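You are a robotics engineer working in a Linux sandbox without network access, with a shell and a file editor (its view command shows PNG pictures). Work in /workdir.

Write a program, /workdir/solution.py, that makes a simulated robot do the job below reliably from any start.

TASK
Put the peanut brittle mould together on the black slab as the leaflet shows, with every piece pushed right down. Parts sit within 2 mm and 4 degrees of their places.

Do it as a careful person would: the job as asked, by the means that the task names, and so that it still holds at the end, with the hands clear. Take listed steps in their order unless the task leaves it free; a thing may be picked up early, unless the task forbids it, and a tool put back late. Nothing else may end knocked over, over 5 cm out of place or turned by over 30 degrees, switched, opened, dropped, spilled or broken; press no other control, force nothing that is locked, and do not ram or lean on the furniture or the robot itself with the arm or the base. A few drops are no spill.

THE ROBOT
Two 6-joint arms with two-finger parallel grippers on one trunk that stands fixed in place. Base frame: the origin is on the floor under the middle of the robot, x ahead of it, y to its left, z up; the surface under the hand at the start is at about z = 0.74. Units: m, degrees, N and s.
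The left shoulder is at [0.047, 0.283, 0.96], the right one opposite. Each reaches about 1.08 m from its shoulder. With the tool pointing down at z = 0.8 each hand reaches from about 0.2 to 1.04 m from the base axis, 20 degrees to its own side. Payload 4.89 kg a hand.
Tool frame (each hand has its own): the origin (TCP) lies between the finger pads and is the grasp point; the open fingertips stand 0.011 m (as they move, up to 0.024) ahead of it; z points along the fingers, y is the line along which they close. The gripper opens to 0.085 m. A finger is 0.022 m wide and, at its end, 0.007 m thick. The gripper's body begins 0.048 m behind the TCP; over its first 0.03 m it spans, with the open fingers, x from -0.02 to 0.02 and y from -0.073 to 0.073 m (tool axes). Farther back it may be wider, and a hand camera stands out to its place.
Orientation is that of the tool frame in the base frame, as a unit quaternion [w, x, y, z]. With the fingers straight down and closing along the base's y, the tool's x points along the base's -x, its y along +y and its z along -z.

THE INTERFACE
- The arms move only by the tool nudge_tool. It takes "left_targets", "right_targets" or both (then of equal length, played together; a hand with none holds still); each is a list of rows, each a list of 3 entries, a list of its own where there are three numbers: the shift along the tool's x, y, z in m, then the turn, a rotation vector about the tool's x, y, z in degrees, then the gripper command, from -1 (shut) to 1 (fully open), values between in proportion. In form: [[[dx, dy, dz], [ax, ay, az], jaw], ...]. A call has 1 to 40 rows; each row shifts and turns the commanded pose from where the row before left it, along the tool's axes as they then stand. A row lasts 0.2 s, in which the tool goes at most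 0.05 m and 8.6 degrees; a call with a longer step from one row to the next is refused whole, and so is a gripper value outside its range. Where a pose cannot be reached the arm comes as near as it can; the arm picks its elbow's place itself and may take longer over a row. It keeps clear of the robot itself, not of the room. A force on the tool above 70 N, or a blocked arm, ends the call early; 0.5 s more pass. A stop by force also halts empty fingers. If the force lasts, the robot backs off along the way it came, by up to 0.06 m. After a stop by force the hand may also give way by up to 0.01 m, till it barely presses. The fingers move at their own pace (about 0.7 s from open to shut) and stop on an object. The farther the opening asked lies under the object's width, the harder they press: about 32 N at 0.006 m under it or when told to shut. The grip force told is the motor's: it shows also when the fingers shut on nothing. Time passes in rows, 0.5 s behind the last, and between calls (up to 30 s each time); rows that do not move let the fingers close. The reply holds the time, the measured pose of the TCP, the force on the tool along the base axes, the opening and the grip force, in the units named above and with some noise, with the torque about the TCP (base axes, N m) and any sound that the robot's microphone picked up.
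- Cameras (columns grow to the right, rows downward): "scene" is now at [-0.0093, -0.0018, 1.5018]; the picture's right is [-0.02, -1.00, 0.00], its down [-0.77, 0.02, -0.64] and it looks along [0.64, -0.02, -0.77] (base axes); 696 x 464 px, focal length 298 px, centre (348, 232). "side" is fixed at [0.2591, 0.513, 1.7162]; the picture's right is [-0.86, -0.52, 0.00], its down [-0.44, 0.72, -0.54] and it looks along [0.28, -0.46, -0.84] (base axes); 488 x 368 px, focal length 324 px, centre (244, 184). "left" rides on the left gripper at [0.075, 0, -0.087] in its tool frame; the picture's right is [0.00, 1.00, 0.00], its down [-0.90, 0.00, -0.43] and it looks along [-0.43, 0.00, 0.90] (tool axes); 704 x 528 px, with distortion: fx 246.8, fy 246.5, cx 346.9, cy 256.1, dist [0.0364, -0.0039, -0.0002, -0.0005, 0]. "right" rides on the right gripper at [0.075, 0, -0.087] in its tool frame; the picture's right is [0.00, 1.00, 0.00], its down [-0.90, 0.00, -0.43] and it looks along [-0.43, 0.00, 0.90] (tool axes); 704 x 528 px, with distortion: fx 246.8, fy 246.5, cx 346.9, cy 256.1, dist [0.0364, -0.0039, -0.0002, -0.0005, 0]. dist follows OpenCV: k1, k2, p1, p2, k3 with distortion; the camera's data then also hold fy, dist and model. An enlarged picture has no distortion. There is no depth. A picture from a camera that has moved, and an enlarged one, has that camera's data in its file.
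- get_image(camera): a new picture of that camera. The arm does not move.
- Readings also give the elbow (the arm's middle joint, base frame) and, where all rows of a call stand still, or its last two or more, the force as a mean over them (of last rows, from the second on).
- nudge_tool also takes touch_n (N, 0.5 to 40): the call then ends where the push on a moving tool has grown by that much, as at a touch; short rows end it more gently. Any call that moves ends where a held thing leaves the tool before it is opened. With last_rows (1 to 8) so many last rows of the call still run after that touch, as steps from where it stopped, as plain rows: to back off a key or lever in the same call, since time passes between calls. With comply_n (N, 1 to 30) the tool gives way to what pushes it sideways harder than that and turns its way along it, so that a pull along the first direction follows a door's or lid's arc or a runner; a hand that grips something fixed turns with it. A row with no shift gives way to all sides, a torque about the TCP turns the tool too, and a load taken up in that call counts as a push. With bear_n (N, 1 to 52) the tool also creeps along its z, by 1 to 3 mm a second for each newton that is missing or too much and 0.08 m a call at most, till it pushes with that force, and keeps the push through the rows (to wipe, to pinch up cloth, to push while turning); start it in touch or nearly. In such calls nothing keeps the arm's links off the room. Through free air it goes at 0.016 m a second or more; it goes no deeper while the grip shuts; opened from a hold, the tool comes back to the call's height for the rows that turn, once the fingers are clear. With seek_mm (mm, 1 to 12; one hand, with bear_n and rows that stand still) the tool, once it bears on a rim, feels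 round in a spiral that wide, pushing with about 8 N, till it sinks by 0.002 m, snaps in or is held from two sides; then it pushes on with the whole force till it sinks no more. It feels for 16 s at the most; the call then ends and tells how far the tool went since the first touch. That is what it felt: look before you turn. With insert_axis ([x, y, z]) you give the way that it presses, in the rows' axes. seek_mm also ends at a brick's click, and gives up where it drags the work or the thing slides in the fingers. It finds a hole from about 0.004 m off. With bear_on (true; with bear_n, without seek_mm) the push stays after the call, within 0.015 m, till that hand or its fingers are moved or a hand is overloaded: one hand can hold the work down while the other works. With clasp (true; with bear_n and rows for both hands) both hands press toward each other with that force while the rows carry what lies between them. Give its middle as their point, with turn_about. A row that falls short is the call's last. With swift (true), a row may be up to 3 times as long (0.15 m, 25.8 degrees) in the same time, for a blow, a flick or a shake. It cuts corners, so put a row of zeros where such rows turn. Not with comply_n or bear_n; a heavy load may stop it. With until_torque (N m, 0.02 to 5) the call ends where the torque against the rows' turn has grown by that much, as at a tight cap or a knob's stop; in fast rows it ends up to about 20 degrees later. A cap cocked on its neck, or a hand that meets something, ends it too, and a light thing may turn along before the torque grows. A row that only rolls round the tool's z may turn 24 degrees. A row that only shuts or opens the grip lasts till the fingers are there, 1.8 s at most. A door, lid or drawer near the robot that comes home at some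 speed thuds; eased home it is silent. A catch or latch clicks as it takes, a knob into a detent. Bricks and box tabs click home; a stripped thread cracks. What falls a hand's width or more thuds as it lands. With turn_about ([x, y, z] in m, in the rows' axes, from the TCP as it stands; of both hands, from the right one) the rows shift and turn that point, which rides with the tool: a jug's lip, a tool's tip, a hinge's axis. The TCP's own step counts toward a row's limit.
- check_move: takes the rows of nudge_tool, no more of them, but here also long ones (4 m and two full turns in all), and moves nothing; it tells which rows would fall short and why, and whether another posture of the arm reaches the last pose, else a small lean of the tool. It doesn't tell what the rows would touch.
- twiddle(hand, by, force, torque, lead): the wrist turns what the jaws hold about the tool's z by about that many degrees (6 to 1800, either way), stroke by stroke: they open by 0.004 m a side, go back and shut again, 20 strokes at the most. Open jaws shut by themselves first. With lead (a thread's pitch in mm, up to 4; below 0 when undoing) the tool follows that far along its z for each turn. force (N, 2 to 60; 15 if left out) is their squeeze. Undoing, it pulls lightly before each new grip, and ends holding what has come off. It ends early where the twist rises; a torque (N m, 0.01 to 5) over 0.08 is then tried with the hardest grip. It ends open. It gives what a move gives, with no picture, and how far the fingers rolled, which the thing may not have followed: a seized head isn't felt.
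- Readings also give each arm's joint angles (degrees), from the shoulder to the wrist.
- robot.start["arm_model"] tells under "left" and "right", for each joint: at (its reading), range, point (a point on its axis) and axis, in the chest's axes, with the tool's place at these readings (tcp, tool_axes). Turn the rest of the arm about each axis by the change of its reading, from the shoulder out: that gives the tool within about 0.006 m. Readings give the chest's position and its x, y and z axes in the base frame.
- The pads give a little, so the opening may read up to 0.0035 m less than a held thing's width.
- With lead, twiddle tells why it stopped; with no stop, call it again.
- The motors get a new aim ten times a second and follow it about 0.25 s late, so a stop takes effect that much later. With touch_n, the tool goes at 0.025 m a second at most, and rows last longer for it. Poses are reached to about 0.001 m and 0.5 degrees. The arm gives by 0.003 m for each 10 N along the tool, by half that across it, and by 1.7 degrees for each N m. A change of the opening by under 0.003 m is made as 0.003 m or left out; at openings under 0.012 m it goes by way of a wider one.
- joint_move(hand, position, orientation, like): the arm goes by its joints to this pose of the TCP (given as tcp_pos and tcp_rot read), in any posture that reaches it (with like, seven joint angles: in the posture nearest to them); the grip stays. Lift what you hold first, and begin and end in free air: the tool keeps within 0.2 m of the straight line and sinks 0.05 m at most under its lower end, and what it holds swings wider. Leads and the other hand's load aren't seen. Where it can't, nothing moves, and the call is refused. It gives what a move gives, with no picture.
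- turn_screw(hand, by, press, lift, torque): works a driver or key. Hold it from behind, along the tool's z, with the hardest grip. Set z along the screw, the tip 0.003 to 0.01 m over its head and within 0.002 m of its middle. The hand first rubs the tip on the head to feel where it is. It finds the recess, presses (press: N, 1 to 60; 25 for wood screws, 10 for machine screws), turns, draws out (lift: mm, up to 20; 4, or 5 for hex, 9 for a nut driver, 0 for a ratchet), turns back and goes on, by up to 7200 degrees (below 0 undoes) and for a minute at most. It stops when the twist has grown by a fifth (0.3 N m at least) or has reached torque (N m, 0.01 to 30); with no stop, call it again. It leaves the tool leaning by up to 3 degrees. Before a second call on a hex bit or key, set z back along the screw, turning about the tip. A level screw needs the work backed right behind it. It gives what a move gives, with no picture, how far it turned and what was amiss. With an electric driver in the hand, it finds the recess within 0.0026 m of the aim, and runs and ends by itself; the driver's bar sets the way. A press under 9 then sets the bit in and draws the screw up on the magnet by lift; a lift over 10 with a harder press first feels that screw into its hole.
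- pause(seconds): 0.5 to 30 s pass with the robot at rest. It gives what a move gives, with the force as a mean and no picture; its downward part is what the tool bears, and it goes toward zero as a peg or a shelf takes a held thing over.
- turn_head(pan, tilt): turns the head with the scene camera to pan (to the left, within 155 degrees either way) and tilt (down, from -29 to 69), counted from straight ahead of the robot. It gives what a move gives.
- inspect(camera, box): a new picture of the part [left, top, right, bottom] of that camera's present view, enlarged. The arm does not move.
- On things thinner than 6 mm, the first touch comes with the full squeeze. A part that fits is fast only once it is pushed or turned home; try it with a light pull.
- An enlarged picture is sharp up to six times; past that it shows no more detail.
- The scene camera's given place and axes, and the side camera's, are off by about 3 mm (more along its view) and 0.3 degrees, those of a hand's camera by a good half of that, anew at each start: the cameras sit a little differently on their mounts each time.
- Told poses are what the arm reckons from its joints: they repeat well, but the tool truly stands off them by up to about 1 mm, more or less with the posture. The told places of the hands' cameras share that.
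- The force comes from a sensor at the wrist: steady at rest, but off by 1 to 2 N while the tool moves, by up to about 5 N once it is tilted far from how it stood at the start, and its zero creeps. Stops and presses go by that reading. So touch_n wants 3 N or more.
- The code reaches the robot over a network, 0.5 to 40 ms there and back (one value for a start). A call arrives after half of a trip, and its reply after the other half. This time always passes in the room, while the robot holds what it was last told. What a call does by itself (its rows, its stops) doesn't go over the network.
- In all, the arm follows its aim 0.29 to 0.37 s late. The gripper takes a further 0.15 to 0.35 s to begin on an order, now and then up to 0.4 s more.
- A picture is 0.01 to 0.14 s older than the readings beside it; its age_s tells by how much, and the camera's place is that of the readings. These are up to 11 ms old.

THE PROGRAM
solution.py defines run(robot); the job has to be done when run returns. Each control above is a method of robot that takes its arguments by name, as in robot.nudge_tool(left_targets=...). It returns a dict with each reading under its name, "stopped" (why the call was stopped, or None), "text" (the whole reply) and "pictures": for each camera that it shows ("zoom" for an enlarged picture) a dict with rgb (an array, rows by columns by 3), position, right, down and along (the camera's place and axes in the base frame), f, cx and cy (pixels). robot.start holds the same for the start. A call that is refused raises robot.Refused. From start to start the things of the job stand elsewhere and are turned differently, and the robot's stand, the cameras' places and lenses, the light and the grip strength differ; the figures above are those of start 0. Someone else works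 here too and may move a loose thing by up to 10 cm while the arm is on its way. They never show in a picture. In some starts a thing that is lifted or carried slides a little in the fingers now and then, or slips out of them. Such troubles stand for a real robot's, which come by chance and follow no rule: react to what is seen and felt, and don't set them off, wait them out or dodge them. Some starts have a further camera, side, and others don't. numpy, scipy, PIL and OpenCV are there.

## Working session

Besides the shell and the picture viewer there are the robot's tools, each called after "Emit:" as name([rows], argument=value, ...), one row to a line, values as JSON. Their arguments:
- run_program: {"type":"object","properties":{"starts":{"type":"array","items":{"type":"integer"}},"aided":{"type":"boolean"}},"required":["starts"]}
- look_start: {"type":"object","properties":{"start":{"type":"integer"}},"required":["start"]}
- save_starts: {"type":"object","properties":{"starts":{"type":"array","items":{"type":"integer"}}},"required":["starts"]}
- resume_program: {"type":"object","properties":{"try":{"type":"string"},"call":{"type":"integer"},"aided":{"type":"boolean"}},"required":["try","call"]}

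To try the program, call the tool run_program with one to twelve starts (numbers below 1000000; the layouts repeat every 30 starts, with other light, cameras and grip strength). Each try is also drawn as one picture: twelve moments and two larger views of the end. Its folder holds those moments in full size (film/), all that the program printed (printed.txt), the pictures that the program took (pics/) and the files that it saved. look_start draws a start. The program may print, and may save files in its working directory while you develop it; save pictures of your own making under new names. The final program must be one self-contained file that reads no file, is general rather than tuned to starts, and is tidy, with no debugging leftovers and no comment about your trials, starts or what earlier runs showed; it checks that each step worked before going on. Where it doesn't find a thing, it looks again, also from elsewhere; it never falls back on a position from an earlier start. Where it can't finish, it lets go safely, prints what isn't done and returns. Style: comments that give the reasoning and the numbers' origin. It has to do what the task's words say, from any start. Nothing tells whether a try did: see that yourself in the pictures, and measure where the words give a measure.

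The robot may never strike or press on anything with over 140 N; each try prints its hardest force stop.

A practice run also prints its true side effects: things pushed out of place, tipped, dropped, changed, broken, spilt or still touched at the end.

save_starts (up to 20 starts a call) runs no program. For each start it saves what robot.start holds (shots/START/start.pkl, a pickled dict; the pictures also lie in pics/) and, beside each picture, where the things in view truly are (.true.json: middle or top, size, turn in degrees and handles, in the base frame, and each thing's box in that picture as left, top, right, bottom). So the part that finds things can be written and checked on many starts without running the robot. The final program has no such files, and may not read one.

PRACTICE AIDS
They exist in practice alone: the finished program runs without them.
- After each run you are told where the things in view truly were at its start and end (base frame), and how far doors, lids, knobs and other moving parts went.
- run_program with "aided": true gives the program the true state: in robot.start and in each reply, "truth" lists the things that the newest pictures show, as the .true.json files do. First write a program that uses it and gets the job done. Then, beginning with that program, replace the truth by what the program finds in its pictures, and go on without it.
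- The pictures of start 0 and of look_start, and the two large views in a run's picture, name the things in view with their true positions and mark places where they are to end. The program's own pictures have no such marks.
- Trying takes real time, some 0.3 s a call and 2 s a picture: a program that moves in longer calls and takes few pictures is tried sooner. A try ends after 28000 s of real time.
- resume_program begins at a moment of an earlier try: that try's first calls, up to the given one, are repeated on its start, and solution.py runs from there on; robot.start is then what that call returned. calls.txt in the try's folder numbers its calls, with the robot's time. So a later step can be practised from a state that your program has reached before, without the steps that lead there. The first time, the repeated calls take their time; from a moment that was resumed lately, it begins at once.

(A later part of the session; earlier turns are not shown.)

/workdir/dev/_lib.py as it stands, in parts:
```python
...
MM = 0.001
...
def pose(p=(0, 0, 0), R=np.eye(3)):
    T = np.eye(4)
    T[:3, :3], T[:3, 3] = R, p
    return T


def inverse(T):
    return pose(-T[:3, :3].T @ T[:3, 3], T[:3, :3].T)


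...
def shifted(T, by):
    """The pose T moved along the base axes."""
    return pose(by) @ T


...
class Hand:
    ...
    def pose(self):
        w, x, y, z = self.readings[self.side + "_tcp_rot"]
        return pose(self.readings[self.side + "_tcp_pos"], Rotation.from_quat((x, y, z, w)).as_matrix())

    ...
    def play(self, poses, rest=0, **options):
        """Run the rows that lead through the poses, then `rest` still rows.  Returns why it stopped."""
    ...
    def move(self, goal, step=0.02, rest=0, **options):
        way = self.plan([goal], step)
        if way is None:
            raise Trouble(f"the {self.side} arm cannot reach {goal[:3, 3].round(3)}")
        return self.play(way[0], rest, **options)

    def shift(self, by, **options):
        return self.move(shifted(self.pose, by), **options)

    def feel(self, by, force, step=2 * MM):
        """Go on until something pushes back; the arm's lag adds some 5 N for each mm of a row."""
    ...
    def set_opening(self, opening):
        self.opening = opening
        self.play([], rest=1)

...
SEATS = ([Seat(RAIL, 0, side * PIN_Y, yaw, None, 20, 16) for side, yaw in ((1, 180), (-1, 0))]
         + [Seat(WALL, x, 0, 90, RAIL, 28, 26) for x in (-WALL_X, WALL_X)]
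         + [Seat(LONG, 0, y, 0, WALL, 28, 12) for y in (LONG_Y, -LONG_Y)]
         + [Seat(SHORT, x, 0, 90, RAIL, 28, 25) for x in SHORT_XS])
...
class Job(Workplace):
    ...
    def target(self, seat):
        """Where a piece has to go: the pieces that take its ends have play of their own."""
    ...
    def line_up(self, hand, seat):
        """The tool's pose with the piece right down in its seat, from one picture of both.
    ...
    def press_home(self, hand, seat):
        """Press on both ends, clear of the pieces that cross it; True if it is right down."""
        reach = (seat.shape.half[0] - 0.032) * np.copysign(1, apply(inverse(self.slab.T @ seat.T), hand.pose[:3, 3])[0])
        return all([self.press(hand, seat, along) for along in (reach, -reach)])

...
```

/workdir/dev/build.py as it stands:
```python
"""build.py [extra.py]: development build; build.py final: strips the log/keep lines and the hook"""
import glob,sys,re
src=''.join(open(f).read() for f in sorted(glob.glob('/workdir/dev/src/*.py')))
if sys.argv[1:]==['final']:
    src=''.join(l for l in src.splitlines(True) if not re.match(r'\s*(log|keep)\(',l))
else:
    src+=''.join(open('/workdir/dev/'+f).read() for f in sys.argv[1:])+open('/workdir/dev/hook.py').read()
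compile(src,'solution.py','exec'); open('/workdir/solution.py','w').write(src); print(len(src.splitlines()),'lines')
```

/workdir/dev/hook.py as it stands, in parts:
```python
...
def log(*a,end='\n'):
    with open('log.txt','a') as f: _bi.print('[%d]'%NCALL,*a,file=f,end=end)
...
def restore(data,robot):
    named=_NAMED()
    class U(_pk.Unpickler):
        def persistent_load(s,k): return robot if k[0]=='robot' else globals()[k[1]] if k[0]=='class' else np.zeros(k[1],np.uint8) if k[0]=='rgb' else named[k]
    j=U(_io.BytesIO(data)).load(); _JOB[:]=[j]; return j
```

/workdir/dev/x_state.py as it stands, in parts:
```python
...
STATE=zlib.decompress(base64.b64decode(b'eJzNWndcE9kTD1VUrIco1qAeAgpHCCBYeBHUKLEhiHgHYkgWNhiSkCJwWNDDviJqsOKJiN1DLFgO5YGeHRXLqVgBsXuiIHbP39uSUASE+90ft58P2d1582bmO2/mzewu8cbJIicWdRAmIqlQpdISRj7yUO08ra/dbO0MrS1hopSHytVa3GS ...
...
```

```bash
cd /workdir; cat runs/022_start0/log.txt; cat runs/021_start0/log.txt | cut -c1-260; cat dev/dbg.py; ls runs/022_start0
```

```text
[2]    line up: arm [-0.8  -0.55 -0.01] [-0.04  0.05  0.07] met 0.69
[2]       in hand [-0.05 -0.13  0.58] [0.   0.11 0.01] [0.79 0.56]
[6] in [  0.3  -0.1 -19. ] groo [0.531, 0.042, 0.772] t0 [0.758, 0.786] | groo [0.676, 0.048, 0.772] t1 [0.758, 0.786] | end  [0.599, 0.153, 0.791] t0 [0.777, 0.806] |
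[8] released groo [0.531, 0.042, 0.772] t0 [0.758, 0.786] | groo [0.676, 0.048, 0.772] t2 [0.758, 0.787] | end  [0.599, 0.153, 0.79] t1 [0.775, 0.805] |
[12] touch [-0.4 -0.5 16.6] groo [0.53, 0.042, 0.772] t0 [0.758, 0.786] | groo [0.676, 0.048, 0.773] t4 [0.758, 0.787] | end  [0.598, 0.153, 0.788] t3 [0.771, 0.805] |
[14] [-0.5 -0.4 16.4] [-0.78 -0.4   4.2 ] [-0.01  0.04  0.  ] groo [0.53, 0.042, 0.772] t0 [0.758, 0.786] | groo [0.676, 0.048, 0.773] t4 [0.758, 0.787] | end  [0.598, 0.153, 0.788] t3 [0.771, 0.805] |
[16] [-0.5 -0.3 16.3] [-1.47 -0.96  6.55] [-0.02 -0.02  0.  ] groo [0.53, 0.042, 0.772] t0 [0.758, 0.786] | groo [0.676, 0.048, 0.773] t4 [0.758, 0.787] | end  [0.598, 0.153, 0.788] t3 [0.77, 0.805] |
[18] [-0.5 -0.5 11.7] [-0.16  0.03  1.62] [-0.01  0.02  0.01] groo [0.531, 0.042, 0.773] t4 [0.758, 0.787] | groo [0.677, 0.048, 0.772] t0 [0.758, 0.786] | end  [0.6, 0.153, 0.784] t1 [0.768, 0.799] |
[20] [-0.3 -0.5 11.4] [-0.34 -0.36  4.3 ] [-0.07  0.04  0.01] groo [0.531, 0.042, 0.773] t4 [0.758, 0.787] | groo [0.677, 0.048, 0.772] t0 [0.758, 0.786] | end  [0.6, 0.153, 0.783] t1 [0.768, 0.799] |
[22] [-0.1 -0.4 11. ] [-0.72 -0.93  7.9 ] [-0.08  0.1   0.  ] groo [0.531, 0.042, 0.773] t4 [0.758, 0.788] | groo [0.677, 0.048, 0.772] t0 [0.758, 0.786] | end  [0.6, 0.153, 0.783] t2 [0.767, 0.799] |
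[24] [ 0.1 -0.3  4.6] [0.14 0.15 0.24] [0.01 0.03 0.01] groo [0.531, 0.042, 0.773] t4 [0.758, 0.787] | groo [0.677, 0.048, 0.772] t0 [0.758, 0.786] | end  [0.6, 0.153, 0.774] t2 [0.758, 0.79] |
[26] [ 0.1 -0.4  2.8] [-0.18  0.29  0.02] [ 0.   -0.04  0.01] groo [0.531, 0.042, 0.773] t4 [0.758, 0.787] | groo [0.677, 0.048, 0.772] t0 [0.758, 0.786] | end  [0.6, 0.153, 0.774] t2 [0.758, 0.79] |
[28] [ 0.  -0.4  2.1] [-0.08  0.03  2.67] [-0.03 -0.01  0.01] groo [0.531, 0.042, 0.773] t4 [0.758, 0.787] | groo [0.677, 0.048, 0.772] t0 [0.758, 0.786] | end  [0.6, 0.153, 0.774] t2 [0.758, 0.79] |
[30] [ 0.  -0.4  2.1] [-0.92 -0.69  6.39] [-0.09  0.08  0.02] groo [0.531, 0.042, 0.773] t4 [0.758, 0.787] | groo [0.677, 0.048, 0.772] t0 [0.758, 0.786] | end  [0.6, 0.153, 0.774] t2 [0.758, 0.79] |
[31]       STOP t 230.3 stopped in row 3 (right hand): the force on the tool passed its limit at 70 N (the readings are from after the
[32] [ 0.  -0.5  0.1] [-2.97 -2.77 16.25] [ 0.05 -0.05  0.  ] groo [0.53, 0.042, 0.772] t0 [0.758, 0.786] | groo [0.677, 0.048, 0.772] t0 [0.758, 0.786] | end  [0.599, 0.152, 0.772] t0 [0.758, 0.786] |
[34] released groo [0.53, 0.042, 0.772] t0 [0.758, 0.786] | groo [0.677, 0.048, 0.772] t0 [0.758, 0.786] | end  [0.599, 0.152, 0.772] t0 [0.758, 0.786] |
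[34] real 61 cpu 1 sim 232.1
[2]    line up: arm [-0.81 -0.55  0.01] [-0.04  0.05  0.07] met 0.69
[2]       in hand [-0.06 -0.13  0.59] [0.   0.1  0.01] [0.79 0.56]
[6] [  0.1   0.  -28.6] [ 0.11  0.02 -0.29] [0.04 0.05 0.01] groo [0.531, 0.042, 0.772] t0 [0.758, 0.786] | groo [0.676, 0.048, 0.772] t0 [0.758, 0.786] | end  [0.599, 0.153, 0.801] t1 [0.786, 0.815] |
[8] [ -0.    0.1 -26.6] [ 0.07  0.09 -0.05] [-0.01 -0.05  0.  ] groo [0.531, 0.042, 0.772] t0 [0.758, 0.786] | groo [0.676, 0.048, 0.772] t0 [0.758, 0.786] | end  [0.6, 0.153, 0.798] t1 [0.784, 0.813] |
[10] [  0.1   0.  -25. ] [-0.4   0.17  1.69] [-0.03 -0.07  0.01] groo [0.531, 0.042, 0.772] t0 [0.758, 0.786] | groo [0.676, 0.048, 0.772] t0 [0.758, 0.786] | end  [0.6, 0.153, 0.797] t0 [0.783, 0.811] |
[12] [  0.2   0.  -24.8] [-1.45 -0.58  5.92] [-0.07 -0.07  0.  ] groo [0.531, 0.042, 0.772] t0 [0.758, 0.786] | groo [0.676, 0.048, 0.772] t0 [0.758, 0.786] | end  [0.599, 0.153, 0.797] t0 [0.783, 0.811] |
[14] [  0.4   0.1 -21.5] [-1.01 -0.47  3.59] [ 0.03 -0.02 -0.01] groo [0.531, 0.042, 0.772] t0 [0.758, 0.786] | groo [0.676, 0.048, 0.772] t1 [0.758, 0.786] | end  [0.599, 0.153, 0.794] t0 [0.78, 0.808] |
[16] [  0.4   0.3 -20.8] [-2.15 -1.02  5.6 ] [ 0.   -0.14 -0.03] groo [0.531, 0.042, 0.772] t0 [0.758, 0.786] | groo [0.676, 0.048, 0.772] t1 [0.758, 0.787] | end  [0.599, 0.153, 0.793] t1 [0.778, 0.808] |
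[18] [  0.8   0.1 -19.2] [-3.07 -1.2   6.11] [-0.05 -0.1  -0.02] groo [0.531, 0.042, 0.772] t0 [0.758, 0.786] | groo [0.676, 0.048, 0.772] t3 [0.758, 0.787] | end  [0.599, 0.153, 0.792] t2 [0.775, 0.808] |
[20] [ -0.    0.2 -16.3] [-0.72  0.04  4.64] [-0.04  0.25 -0.02] groo [0.531, 0.042, 0.772] t2 [0.758, 0.787] | groo [0.677, 0.048, 0.772] t0 [0.758, 0.786] | end  [0.599, 0.153, 0.789] t1 [0.774, 0.804] |
[22] [ -0.1   0.  -14.6] [ 0.43 -0.76  6.04] [ 0.01  0.24 -0.01] groo [0.531, 0.042, 0.773] t3 [0.758, 0.787] | groo [0.677, 0.048, 0.772] t0 [0.758, 0.786] | end  [0.6, 0.153, 0.787] t0 [0.773, 0.802] |
[24] [ -0.4   0.1 -13.7] [-0.53 -0.9   7.32] [-0.04  0.24  0.04] groo [0.531, 0.042, 0.773] t3 [0.758, 0.787] | groo [0.677, 0.048, 0.772] t0 [0.758, 0.786] | end  [0.6, 0.153, 0.787] t1 [0.772, 0.802] |
[26] [  0.8  -0.1 -10.8] [-0.32 -0.36  4.95] [ 0.03 -0.14  0.01] groo [0.53, 0.042, 0.772] t0 [0.758, 0.786] | groo [0.676, 0.048, 0.772] t2 [0.758, 0.787] | end  [0.599, 0.153, 0.784] t2 [0.768, 0.8] |
[28] [ 0.8  0.1 -9.6] [-2.02 -1.14  7.  ] [ 0.05 -0.17  0.02] groo [0.53, 0.042, 0.772] t0 [0.758, 0.786] | groo [0.676, 0.048, 0.773] t3 [0.758, 0.787] | end  [0.598, 0.153, 0.783] t3 [0.766, 0.8] |
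[30] [ 0.8 -0.3 -9.1] [-4.92 -2.17 10.38] [ 0.01 -0.1   0.  ] groo [0.53, 0.042, 0.772] t0 [0.758, 0.786] | groo [0.676, 0.048, 0.773] t4 [0.758, 0.787] | end  [0.598, 0.153, 0.782] t3 [0.765, 0.8] |
[32] [-0.3  0.  -4.4] [ 0.56 -0.67  5.56] [-0.12  0.27  0.01] groo [0.531, 0.042, 0.773] t3 [0.758, 0.787] | groo [0.677, 0.048, 0.772] t0 [0.758, 0.786] | end  [0.6, 0.153, 0.778] t1 [0.764, 0.793] |
[34] [-0.3 -0.2 -3.9] [ 2.21 -0.88  7.22] [-0.02  0.26  0.02] groo [0.531, 0.042, 0.773] t4 [0.758, 0.787] | groo [0.677, 0.048, 0.772] t0 [0.758, 0.786] | end  [0.6, 0.153, 0.778] t1 [0.763, 0.793] |
[36] bottom groo [0.531, 0.042, 0.772] t2 [0.758, 0.787] | groo [0.677, 0.048, 0.772] t0 [0.758, 0.786] | end  [0.599, 0.153, 0.772] t0 [0.758, 0.786] |
[38] released groo [0.53, 0.042, 0.772] t2 [0.758, 0.787] | groo [0.677, 0.048, 0.772] t0 [0.758, 0.786] | end  [0.599, 0.153, 0.772] t0 [0.758, 0.786] |
[41] touch 0.32
[44] [-0.2 -0.   0.1] [-1.38 -1.33  6.86] [0.03 0.25 0.02] groo [0.531, 0.042, 0.772] t2 [0.758, 0.787] | groo [0.677, 0.048, 0.772] t0 [0.758, 0.786] | end  [0.599, 0.153, 0.772] t0 [0.758, 0.786] |
[47] [-0.1 -0.   0. ] [-1.38 -2.29 12.49] [-0.02  0.41  0.05] groo [0.531, 0.042, 0.772] t2 [0.758, 0.787] | groo [0.677, 0.048, 0.772] t0 [0.758, 0.786] | end  [0.599, 0.153, 0.772] t0 [0.758, 0.786] |
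[50] [ 0.   0.1 -0.1] [-3.11 -3.87 18.86] [-0.03  0.44  0.02] groo [0.531, 0.042, 0.772] t2 [0.758, 0.787] | groo [0.677, 0.048, 0.772] t0 [0.758, 0.786] | end  [0.6, 0.153, 0.772] t0 [0.758, 0.786] |
[53] [ 0.2  0.2 -0.1] [-3.97 -5.17 24.96] [-0.05  0.56  0.04] groo [0.531, 0.042, 0.772] t2 [0.758, 0.787] | groo [0.677, 0.048, 0.772] t0 [0.758, 0.786] | end  [0.6, 0.153, 0.772] t0 [0.758, 0.786] |
[56] [ 0.3  0.3 -0.2] [-5.29 -6.44 31.  ] [-0.08  0.6   0.03] groo [0.531, 0.042, 0.772] t2 [0.758, 0.787] | groo [0.677, 0.048, 0.772] t0 [0.758, 0.786] | end  [0.6, 0.153, 0.772] t0 [0.758, 0.786] |
[58] released groo [0.531, 0.042, 0.772] t2 [0.758, 0.787] | groo [0.677, 0.048, 0.772] t0 [0.758, 0.786] | end  [0.6, 0.153, 0.772] t0 [0.758, 0.786] |
[60] touch -0.06
[63] [ 1.   0.1 -0.5] [ 0.62 -0.27  5.96] [-0.05  0.29  0.03] groo [0.531, 0.042, 0.772] t2 [0.758, 0.787] | groo [0.677, 0.048, 0.772] t0 [0.758, 0.786] | end  [0.6, 0.153, 0.772] t0 [0.758, 0.786] |
[66] [ 0.7  0.  -0.9] [ 0.92 -1.24 11.74] [-0.04  0.35  0.07] groo [0.531, 0.042, 0.772] t2 [0.758, 0.787] | groo [0.677, 0.048, 0.772] t0 [0.758, 0.786] | end  [0.6, 0.153, 0.772] t0 [0.758, 0.786] |
[69] [ 1.   0.1 -1.1] [-0.04 -1.37 16.21] [-0.06  0.56  0.07] groo [0.531, 0.042, 0.772] t2 [0.758, 0.787] | groo [0.677, 0.048, 0.772] t0 [0.758, 0.786] | end  [0.6, 0.153, 0.772] t0 [0.758, 0.786] |
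[72] [ 0.9  0.1 -1.2] [ 0.19 -2.48 21.86] [-0.06  0.69  0.08] groo [0.531, 0.042, 0.772] t2 [0.758, 0.787] | groo [0.677, 0.048, 0.772] t0 [0.758, 0.786] | end  [0.6, 0.153, 0.772] t0 [0.758, 0.786] |
[75] [ 1.6  0.3 -1.4] [-1.45 -3.04 27.54] [-0.08  0.92  0.13] groo [0.531, 0.042, 0.772] t2 [0.758, 0.787] | groo [0.677, 0.048, 0.772] t0 [0.758, 0.786] | end  [0.6, 0.153, 0.772] t0 [0.758, 0.786] |
[77] released groo [0.531, 0.042, 0.772] t2 [0.758, 0.787] | groo [0.676, 0.048, 0.772] t0 [0.758, 0.786] | end  [0.599, 0.153, 0.772] t0 [0.758, 0.786] |
[77] real 146 cpu 1 sim 266.8
import pickle,glob,json,time,sys
from PIL import Image
sys.path.insert(0,'/workdir/dev')
from util import load
def lib(*names):
    src=''.join(open(f).read() for f in sorted(glob.glob('/workdir/dev/src/*.py')) if not names or f.split('/')[-1][0] in names)
    open('/workdir/dev/_lib.py','w').write(src); import _lib; return _lib
def overlay(L,view,bodies,scale=1,others=None,mask=True):
    np,cv2=L.np,L.cv2
    im=view.rgb.clip(0,255).astype(np.uint8)
    im=cv2.resize(im,None,fx=scale,fy=scale,interpolation=cv2.INTER_CUBIC)
    if mask:
        cs,_=cv2.findContours(cv2.resize(view.free,None,fx=scale,fy=scale,interpolation=0),cv2.RETR_LIST,cv2.CHAIN_APPROX_SIMPLE); cv2.drawContours(im,cs,-1,(0,128,255),1)
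    for b in bodies:
        p,d=L.visible_edges(b,view,bodies if others is None else others)
        uv,n,sc=view.locate(L.apply(b.T,p),d@b.T[:3,:3].T); r=view.response(uv,n,np.hypot(.35e-3*sc,.7))
        for q,k in zip((uv+.5)*scale-.5,r):
            x,y=int(round(q[0])),int(round(q[1])); im[max(y-(scale>1),0):y+1,max(x-(scale>1),0):x+1]=(0,255,0) if k>.35 else (255,0,255)
    return im
def save(ims,cols,path='/workdir/pics/m0.png'):
    import numpy as np
    h=max(i.shape[0] for i in ims); w=max(i.shape[1] for i in ims); W=np.zeros((h*((len(ims)+cols-1)//cols),w*cols,3),np.uint8)
    for k,i in enumerate(ims): W[k//cols*h:k//cols*h+i.shape[0],k%cols*w:k%cols*w+i.shape[1]]=i
    Image.fromarray(W).save(path)
def calls(run):
    """recorded calls with their pictures; each reply gets 'rd' = readings so far"""
    import numpy as np
    c=pickle.load(open(run+'/calls.pkl','rb')); fs=sorted(glob.glob(run+'/pics/*.png')); rest=[f for f in fs if not f.split('/')[-1].startswith('000')]; rd={}
    for i,(n,k,r) in enumerate(c):
        rd={**rd,**r}; r['rd']=rd
        for cam,p in r['pictures'].items(): p['file']=f'{run}/pics/000_{cam}.png' if i==0 else rest.pop(0)
    return c
def pic(p):
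    import numpy as np
    return {**p,'rgb':np.array(Image.open(p['file']).convert('RGB'))}
def show(L,b):
    R=b.T[:3,:3]; np=L.np
    return '%-13s %s yaw %7.2f pitch %5.2f roll %6.2f'%(b.shape.name,(b.centre*1000).round(1),L.heading(R[:,0]),np.degrees(np.arcsin(R[2,0])),np.degrees(np.arctan2(R[2,1],R[2,2])))
def kept(L,run):
    """[(tag, views, state)] as the program had them"""
    c=calls(run); out=[]
    for k in pickle.load(open(run+'/keep.pkl','rb')):
        def make(more=(),k=k):
            vs=[]
            for n,T,hid,*cast in k["views"]:
                p=pic(next(iter(c[n][2]['pictures'].values())))
                vs.append(L.View(p,L.inverse(L.camera_pose(p))@T,hid+list(more),*cast))
            return vs
        out.append((k['tag'],make,k['state'],k['call']))
    return out
def body(L,d): return L.Body({s.name:s for s in (L.RAIL,L.WALL,L.LONG,L.SHORT,L.SLAB,L.RAIL_BOARD,L.DIVIDER_BOARD)}[d[0]],d[1].copy())
def truth(s):
    out={}
    for f in sorted(glob.glob(f'/workdir/shots/{s%30}/pics/*.true.json')):
        for t in json.load(open(f))['things']: out[(t['name'],tuple(t['centre']))]=t
    return list(out.values())
calls.pkl
calls.txt
film
film.png
keep.pkl
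log.txt
pics
printed.txt
snap.pkl
solution.py
```

```bash
cd /workdir; cat runs/018_start0/log.txt | cut -c1-220 | head -150
```

```text
[2]    line up: arm [ 0.26 -1.34 -0.91] [-0.12  0.08 -0.04] met 0.7
[2]       in hand [0.01 0.94 0.63] [-0.    0.07 -0.  ] [0.71 0.51]
[5]    down to 12.5 [-0.1  0.4  0.3] [0.27 0.03] [0.33 0.23 0.23] [0.11, -0.04, 0.02]
[9]    down to 6.9 [-3.2  1.1 -1.2] [0.29 0.63] [0.73 0.32 0.23] [-0.09, -0.03, 0.01]
[10]    on to 1.1 [-3.3  1.7  0.2] [0.43 0.74]
[14]    pressed: proud -0.36 [-0.2  0.4  2.2]
[17]    pressed: proud -0.22 [0.3 0.6 1.4]
[20] mould [0.91 0.86] r(0.9 1.0|0.75) r(0.9 1.3|0.80) e(0.6 0.3|0.75) e(0.8 0.2|0.61) l(1.4 0.1|0.65)
[20] choose left long divider  [650.9 298.6 763.3] yaw   -1.51 pitch -0.10 roll  -5.26 cost 23.0 hold [ 0.  0. 19.] [ 0.  0. -1.] 0.019
[22]    measure [22] long divider  [649.9 300.4 764. ] yaw   -2.23 pitch  1.34 roll  -5.57 moved [-1.   1.8  0.8] [0.44 0.44 0.62]
[24]    measure [24] long divider  [649.9 299.4 764.3] yaw   -1.37 pitch  1.33 roll  -5.93 moved [-0.  -1.1  0.1] [0.77 0.6  0.95]
[27]    shut 0.0031 [-0.6  1.6  0.3] [-0.0001  0.0003  0.0194]
[30]    line up: arm [-0.34 -0.92 -0.77] [-0.06  0.17  0.06] met 0.71
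[30]       in hand [-0.01  0.77 -0.7 ] [ 0.   -0.02 -0.06] [0.77 0.22]
[34]    down to 6.7 [-0.5 -2.   2.8] [0.02 0.19] [-0.17  0.31  0.23] [0.02, 0.0, 0.03]
[35]    on to 0.4 [-0.1  0.5 -0.4] [-0.08  0.6 ]
[39]    pressed: proud -0.4 [-1.   0.8  1.1]
[42]    pressed: proud -0.22 [0.  0.2 2.7]
[45] mould [0.91 0.88] r(0.8 1.1|0.77) r(0.9 1.5|0.81) e(0.6 0.4|0.77) e(0.5 0.3|0.69) l(0.9 0.2|0.68) l(1.0 0.1|0.81)
[45] choose right short divider [ 664.2 -177.9  763.2] yaw   -8.07 pitch  0.39 roll   0.42 cost 22.7 hold [ 0.  0. 19.] [ 0.  0. -1.] 0.019
[48]    measure [48] short divider [ 664.5 -177.6  763.4] yaw   -8.06 pitch  0.21 roll   0.42 moved [0.3 0.4 0.3] [0.83 0.18 0.95]
[50]    measure [50] short divider [ 664.5 -177.3  763.5] yaw   -8.11 pitch  0.19 roll   0.21 moved [-0.1  0.3  0.1] [0.78 0.5  0.95]
[53]    shut 0.0029 [-0.1 -0.5  0.9] [0.0002 0.0001 0.0179]
[56]    line up: arm [-1.1  -0.5  -0.45] [-0.09 -0.01  0.15] met 0.56
[56]       in hand [-0.45 -0.09  0.3 ] [0.   0.02 0.18] [0.66 0.75]
[59]    down to 22.1 [0.  0.3 1.5] [0.12 0.24] [ 0.26 -0.38  0.12] [0.07, -0.04, 0.03]
[61]    on to -0.4 [-0.1  3.   0.5] [0.05 0.37]
[65]    pressed: proud -0.16 [-0.5 -0.3  3.3]
[68]    pressed: proud -0.07 [-0.6  0.   2. ]
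[71] mould [0.86 0.86] r(1.1 1.3|0.69) r(0.9 1.7|0.76) e(0.5 0.6|0.71) e(0.8 0.3|0.73) l(0.8 0.2|0.55) l(1.4 0.2|0.70) s(0.7 0.1|0.60)
[71] choose right short divider [ 658.8 -216.3  763.7] yaw   -8.00 pitch  0.17 roll   1.58 cost 23.0 hold [ 0.  0. 19.] [ 0.  0. -1.] 0.019
[73]    measure [73] short divider [ 658.8 -216.1  764.2] yaw   -8.00 pitch -0.04 roll   1.57 moved [-0.   0.2  0.5] [0.8  0.26 0.95]
[75]    measure [75] short divider [ 658.8 -215.5  764.2] yaw   -7.93 pitch -0.07 roll   1.79 moved [-0.1  0.6  0. ] [0.76 0.54 0.95]
[78]    shut 0.0029 [-0.2  0.1  0.3] [ 0.0001 -0.0002  0.0179]
[81]    line up: arm [-0.17 -0.48 -0.66] [-0.06  0.02  0.08] met 0.58
[81]       in hand [-0.3   0.14  0.43] [0.   0.01 0.16] [0.69 0.75]
[84]    down to 19.8 [-0.9 -0.1  1.2] [0.25 0.9 ] [-0.4  -0.21 -0.11] [0.02, -0.12, 0.02]
[85]    on to 1.1 [-0.9 -0.1  0.9] [0.02 0.91]
[89]    pressed: proud -0.11 [0.1 0.2 1.6]
[92]    pressed: proud -0.17 [-0.2  1.   1.5]
[95] mould [0.87 0.85] r(1.1 1.4|0.70) r(0.9 1.8|0.76) e(0.5 0.7|0.72) e(1.0 0.5|0.73) l(0.8 0.3|0.54) l(1.9 0.3|0.68) s(0.9 0.2|0.61) s(0.7 0.2|0.62)
[95] TROUBLE the mould is not as it should be
[99] slab slab          [604.4  43.7 749. ] yaw  -87.73 pitch  0.00 roll  -0.00 [0.79 0.61]
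[105] mould [0.82 0.83] r(0.9 1.8|0.65) r(0.9 2.2|0.67) e(0.8 1.4|0.67) e(1.0 3.4|0.63) l(0.7 1.2|0.48) l(1.4 1.3|0.58) s(0.7 2.2|0.57) s(0.6 3.5|0.56)
[107]    pressed: proud 0.72 [-0.5 -0.2  0.6]
[110]    pressed: proud 0.87 [-0.4  0.1  1.2]
[113]    pressed: proud -0.27 [ 0.4 -0.2  1.3]
[116]    pressed: proud -0.25 [-0.8  0.1  1.6]
[119]    pressed: proud -0.31 [-0.3 -0.1  3.3]
[122]    pressed: proud -0.53 [-1.   0.1  3.3]
[125]    pressed: proud -0.53 [0.1 0.2 2.5]
[128]    pressed: proud -0.42 [-0.3  0.1  2.4]
[129] choose right short divider [ 653.4 -255.2  764. ] yaw   -7.94 pitch  0.19 roll   0.19 cost 23.4 hold [ 0.  0. 19.] [ 0.  0. -1.] 0.019
[131]    measure [131] short divider [ 653.4 -253.8  764.2] yaw   -8.02 pitch -0.13 roll   0.17 moved [-0.2  1.4  0.1] [0.82 0.25 0.95]
[133]    measure [133] short divider [ 653.5 -253.6  764.2] yaw   -8.02 pitch -0.14 roll   0.33 moved [0.1 0.3 0. ] [0.79 0.64 0.95]
[136]    shut 0.0029 [0.2 0.1 0.4] [ 0.0001 -0.0004  0.0193]
[139]    line up: arm [-0.53  0.74 -1.04] [-0.21 -0.05  0.05] met 0.54
[139]       in hand [-0.57  0.17 -0.13] [ 0.   -0.02  0.09] [0.59 0.61]
[142]    down to 26.4 [-0.8 -0.3 -0.2] [-0.44  0.43] [ 0.27 -0.53  0.08] [0.05, -0.15, -0.01]
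[145]    down to 26.7 [-0.7  0.   0.2] [-0.46  1.02] [ 0.26 -0.07 -0.15] [-0.03, -0.14, 0.06]
[148]    down to 26.3 [0.3 3.1 0.4] [-0.2  -0.36] [-0.2  -0.19  0.08] [0.15, -0.05, 0.0]
[152]    down to 27.7 [-0.4  2.9  0.4] [ 1.12 -1.22] [ 0.14  0.16 -0.72] [0.12, -0.1, 0.18]
[155]    down to 27.2 [ 0.6 -0.1 -0.3] [4.68 0.02] [ 0.13  0.5  -0.38] [0.03, 0.06, 0.01]
[157]    hemmed in (-2.5, 0) [-0.53 -0.29]
[158]    down to 22.6 [-0.9  0.2  0.8] [-0.21  0.55] [ 0.26 -0.18 -0.38] [0.0, -0.11, -0.04]
[159]    on to 0.7 [0.3 0.7 0.6] [-0.06  0.33]
[163]    pressed: proud -0.43 [-0.9 -0.1  3.4]
[166]    pressed: proud -0.74 [ 0.4 -0.2  2.3]
[169] mould [0.88 0.84] r(0.9 1.9|0.69) r(0.6 0.5|0.71) e(1.0 1.4|0.73) e(0.8 0.1|0.73) l(0.6 1.2|0.54) l(1.5 1.3|0.66) s(0.6 0.1|0.61) s(0.4 0.1|0.64) s(0.4 0.1|0.49)
[169] TROUBLE the mould is not as it should be
[173] slab slab          [604.   43.7 749. ] yaw  -87.74 pitch  0.00 roll  -0.00 [0.8  0.63]
[179] mould [0.86 0.81] r(0.8 1.4|0.61) r(0.9 2.3|0.59) e(1.2 2.5|0.68) e(0.9 2.5|0.71) l(0.4 2.6|0.52) l(0.9 1.5|0.58) s(0.5 3.5|0.55) s(0.6 2.0|0.60) s(0.8 2.0|0.62)
[181]    pressed: proud 0.68 [-0.1  0.3  0.9]
[184]    pressed: proud 0.7 [-0.3  0.1  1. ]
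[187]    pressed: proud -0.19 [-0.2  0.1  1.2]
[190]    pressed: proud 0.03 [-0.1  0.   1.1]
[193]    pressed: proud -0.29 [-0.5 -0.2  1.8]
[196]    pressed: proud -0.51 [-0.2 -0.2  1. ]
[199]    pressed: proud -0.29 [-0.1 -0.1  1.7]
[202]    pressed: proud -0.27 [-0.1 -0.1  1.8]
[205]    pressed: proud -0.47 [-0.4 -0.4  2.3]
[208]    pressed: proud -0.29 [-0.3 -0.3  2.5]
[211]    pressed: proud -0.5 [-0.6 -0.1  3.1]
[214]    pressed: proud -0.57 [0.  0.1 2. ]
[217]    pressed: proud -0.78 [-0.5 -0.5  2.7]
[220]    pressed: proud -0.7 [ 0.1 -1.2  2. ]
[221] choose right short divider [ 647.9 -293.6  764.3] yaw   -8.07 pitch  1.25 roll   0.97 cost 23.8 hold [ 0.  0. 19.] [ 0.  0. -1.] 0.019
[223]    measure [223] short divider [ 648.2 -291.9  763.7] yaw   -8.01 pitch  0.62 roll   0.62 moved [ 0.1  1.7 -0.7] [0.84 0.46 0.95]
[225]    measure [225] short divider [ 648.1 -291.6  763.6] yaw   -7.97 pitch  0.52 roll   0.82 moved [-0.1  0.2 -0.1] [0.78 0.57 0.95]
[228]    shut 0.0029 [ 0.1 -0.3  0.4] [ 0.     -0.0006  0.019 ]
[231]    line up: arm [ 0.11  0.34 -0.48] [-0.02  0.03 -0.01] met 0.53
[231]       in hand [-0.58  0.09  0.44] [0.   0.03 0.16] [0.7  0.71]
[234]    down to 18.7 [-0.7  0.1  4.6] [0.47 0.43] [0.32 0.33 0.21] [0.04, -0.05, 0.1]
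[235]    on to 2.9 [ 0.7 -0.2  0.5] [0.83 0.35]
[239]    pressed: proud -0.48 [-0.7 -0.6  2.8]
[242]    pressed: proud -0.5 [-0.4 -0.1  1.8]
[245] mould [0.87 0.84] r(1.0 1.6|0.69) r(0.6 0.5|0.71) e(0.4 0.1|0.67) e(0.8 0.1|0.68) l(0.9 0.1|0.54) l(1.8 1.5|0.63) s(0.8 0.1|0.57) s(0.4 0.1|0.65) s(0.2 0.1|0.47) s(0.4 0.1|0.70)
[245] choose right short divider [ 642.5 -332.3  764.4] yaw   -8.01 pitch -0.06 roll   0.06 cost 24.2 hold [ 0.  0. 19.] [ 0.  0. -1.] 0.019
[247]    measure [247] short divider [ 642.5 -330.1  764.5] yaw   -8.01 pitch -0.42 roll  -0.41 moved [-0.2  2.2  0.1] [0.85 0.48 0.95]
[249]    measure [249] short divider [ 642.8 -329.9  764.6] yaw   -7.96 pitch -0.41 roll  -0.06 moved [0.2 0.3 0.1] [0.82 0.74 0.95]
[252]    shut 0.0029 [-0.2 -0.2  0.3] [ 0.0008 -0.0001  0.0175]
[255]    line up: arm [ 0.34  0.51 -0.64] [-0.07  0.09  0.07] met 0.55
[255]       in hand [-0.18  0.25  0.42] [ 0.   -0.01  0.15] [0.66 0.65]
[259]    down to 20.2 [-0.6 -0.1 -0.9] [0.38 0.14] [ 0.27 -0.14 -0.07] [0.08, -0.16, -0.02]
[260]    on to 1.8 [-0.4 -0.2 -0.8] [0.09 0.15]
[264]    pressed: proud -0.32 [-1.  -0.6  3.1]
[267]    pressed: proud -0.76 [-0.4 -0.2  3.2]
[270] mould [0.87 0.85] r(1.2 1.6|0.70) r(0.8 0.8|0.75) e(0.5 0.2|0.70) e(0.9 0.2|0.71) l(1.0 0.2|0.56) l(1.8 1.6|0.62) s(0.7 0.2|0.60) s(0.5 0.2|0.64) s(0.4 0.2|0.48) s(0.5 0.2|0.70) s(0.4 0.1|0.73)
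[272] slab slab          [604.3  44.1 749. ] yaw  -87.73 pitch  0.00 roll  -0.00 [0.79 0.63]
[278] mould [0.87 0.81] r(1.0 1.7|0.64) r(1.1 2.4|0.65) e(0.9 1.5|0.67) e(1.0 3.0|0.63) l(0.9 2.3|0.50) l(1.3 1.4|0.54) s(0.6 3.2|0.56) s(0.7 2.2|0.53) s(0.6 1.6|0.61) s(0.5 1.5|0.56) s(0.8 2.9|0.65)
[280]    pressed: proud 0.88 [-0.3 -0.6  0.3]
[283]    pressed: proud 0.83 [ 0.  -0.3  1.3]
[286]    pressed: proud -0.41 [-1.  -0.3  0.9]
[289]    pressed: proud -0.1 [-0.4 -0.9  0.4]
[292]    pressed: proud -0.4 [ 0.1 -0.2  1.2]
[295]    pressed: proud -0.36 [-0.7 -0.6  3. ]
[298]    pressed: proud -0.36 [-0.6 -0.7  2.9]
[301]    pressed: proud -0.58 [-0.4 -0.3  3.1]
[304]    pressed: proud -0.48 [-0.8 -0.8  3.5]
[307]    pressed: proud -0.27 [-0.2 -0.6  2.4]
[310]    pressed: proud -0.49 [-0.1 -0.7  2.2]
[313]    pressed: proud -0.5 [-0.4 -0.8  3. ]
[317] real 1052 cpu 15 sim 1011.4
```

```bash
cd /workdir
cat > dev/x_probe.py <<'E'

def run(robot):
    job=restore(STATE,robot); job.readings.update(robot.start); h=job.right; seat=SEATS[2]
    def truth(tag):
        r=robot.get_image(camera='scene')
        log(tag,*['%s %s t%s %s |'%(t['name'][:4],t['centre'],t['tilt'],t['foot_top_z']) for t in r['truth'] if t['name'] in('grooved rail','end wall') and abs(t['centre'][1]-0.05)<0.2])
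    def rest(p=[]):
        h.play(p,rest=3); return np.array(h.readings['right_mean force']),np.array(h.readings['right_torque'])
    piece=h.held; down=job.line_up(h,seat)
    rel=lambda:((inverse(down)@h.pose)[:3,3]/MM).round(1)
    for _ in range(2): h.move(shifted(down,Z*0.030),step=4*MM,rest=1)
    h.feel(-0.006*Z,9,MM); truth('in %s'%rel())
    H=h.pose[2,3]-down[2,3]+3*MM
    h.play([shifted(h.pose,-Z*H*k/3) for k in (1,2,3)],rest=1); truth('pushed %s %s'%(rel(),h.force))
    h.held=None; job.seated[seat]=piece; piece.T=job.target(seat); h.set_opening(0.024); truth('released'); h.shift(0.04*Z)
    job.press_home(h,SEATS[1]); job.press_home(h,SEATS[0]); truth('end')
E
python3 dev/build.py x_state.py x_probe.py
```

```text
1702 lines
```

Emit:
resume_program(try="016_start0", call=98, aided=true)

```text
start 0: the program ran to its end; ended at 239 s after 24 calls; force stops 0; side effects: none; picture: runs/023_start0/film.png
truly, at the start (base frame, m): stone slab middle [0.603, 0.045, 0.759], turned -88.0 degrees; grooved rail middle [0.663, 0.458, 0.76], turned -18.0 degrees; grooved rail middle [0.651, 0.349, 0.764], turned 179.0 degrees; long divider middle [0.649, 0.301, 0.764], turned -1.0 degrees; long divider middle [0.648, 0.257, 0.764], turned -1.0 degrees; end wall middle [0.637, -0.372, 0.764], turned -8.0 degrees; end wall middle [0.588, -0.479, 0.759], turned 44.0 degrees; short divider middle [0.664, -0.177, 0.764], turned -8.0 degrees; short divider middle [0.659, -0.216, 0.764], turned -8.0 degrees; short divider middle [0.653, -0.255, 0.764], turned -8.0 degrees; short divider middle [0.648, -0.293, 0.764], turned -8.0 degrees; short divider middle [0.642, -0.332, 0.764], turned -8.0 degrees; divider board middle [0.647, -0.296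, 0.75], turned -98.0 degrees; rail board middle [0.65, 0.331, 0.75], turned -91.0 degrees; leaflet middle [0.918, 0.047, 0.873], turned -89.0 degrees
truly, at the end (base frame, m): stone slab middle [0.603, 0.045, 0.759], turned -88.0 degrees; grooved rail middle [0.531, 0.042, 0.772], turned 92.0 degrees; grooved rail middle [0.677, 0.048, 0.772], turned -88.0 degrees; long divider middle [0.649, 0.301, 0.764], turned -1.0 degrees; long divider middle [0.648, 0.257, 0.764], turned -1.0 degrees; end wall middle [0.599, 0.153, 0.772], turned 2.0 degrees; end wall middle [0.588, -0.479, 0.759], turned 44.0 degrees; short divider middle [0.664, -0.177, 0.764], turned -8.0 degrees; short divider middle [0.659, -0.216, 0.764], turned -8.0 degrees; short divider middle [0.653, -0.254, 0.764], turned -8.0 degrees; short divider middle [0.648, -0.293, 0.764], turned -8.0 degrees; short divider middle [0.642, -0.332, 0.764], turned -8.0 degrees; rail board middle [0.65, 0.331, 0.75], turned -91.0 degrees; leaflet middle [0.918, 0.047, 0.873], turned -89.0 degrees
```

```bash
cd /workdir; cat runs/023_start0/log.txt
```

```text
[2]    line up: arm [-0.8  -0.55 -0.01] [-0.04  0.05  0.07] met 0.69
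[2]       in hand [-0.05 -0.13  0.58] [0.   0.11 0.01] [0.79 0.56]
[6] in [  0.2  -0.6 -24.4] groo [0.531, 0.042, 0.772] t0 [0.758, 0.786] | groo [0.676, 0.048, 0.772] t0 [0.758, 0.786] | end  [0.599, 0.152, 0.796] t0 [0.782, 0.811] |
[8] pushed [ 0.2 -0.2  1.3] [1.9 0.5 5.3] groo [0.531, 0.042, 0.772] t2 [0.758, 0.787] | groo [0.677, 0.048, 0.772] t0 [0.758, 0.786] | end  [0.599, 0.153, 0.772] t0 [0.758, 0.787] |
[10] released groo [0.531, 0.042, 0.772] t2 [0.758, 0.787] | groo [0.677, 0.048, 0.772] t0 [0.758, 0.786] | end  [0.599, 0.153, 0.772] t0 [0.758, 0.787] |
[13]    pressed: proud 0.58 [-0.7  0.3  2.6]
[16]    pressed: proud 0.44 [-0.2  0.   2.1]
[19]    pressed: proud -0.12 [0.2 0.6 0.9]
[22]    pressed: proud -0.09 [-0.2  0.2  1.4]
[24] end groo [0.531, 0.042, 0.772] t2 [0.758, 0.787] | groo [0.677, 0.048, 0.772] t0 [0.758, 0.786] | end  [0.599, 0.153, 0.772] t0 [0.758, 0.787] |
[24] real 52 cpu 0 sim 239.1
```

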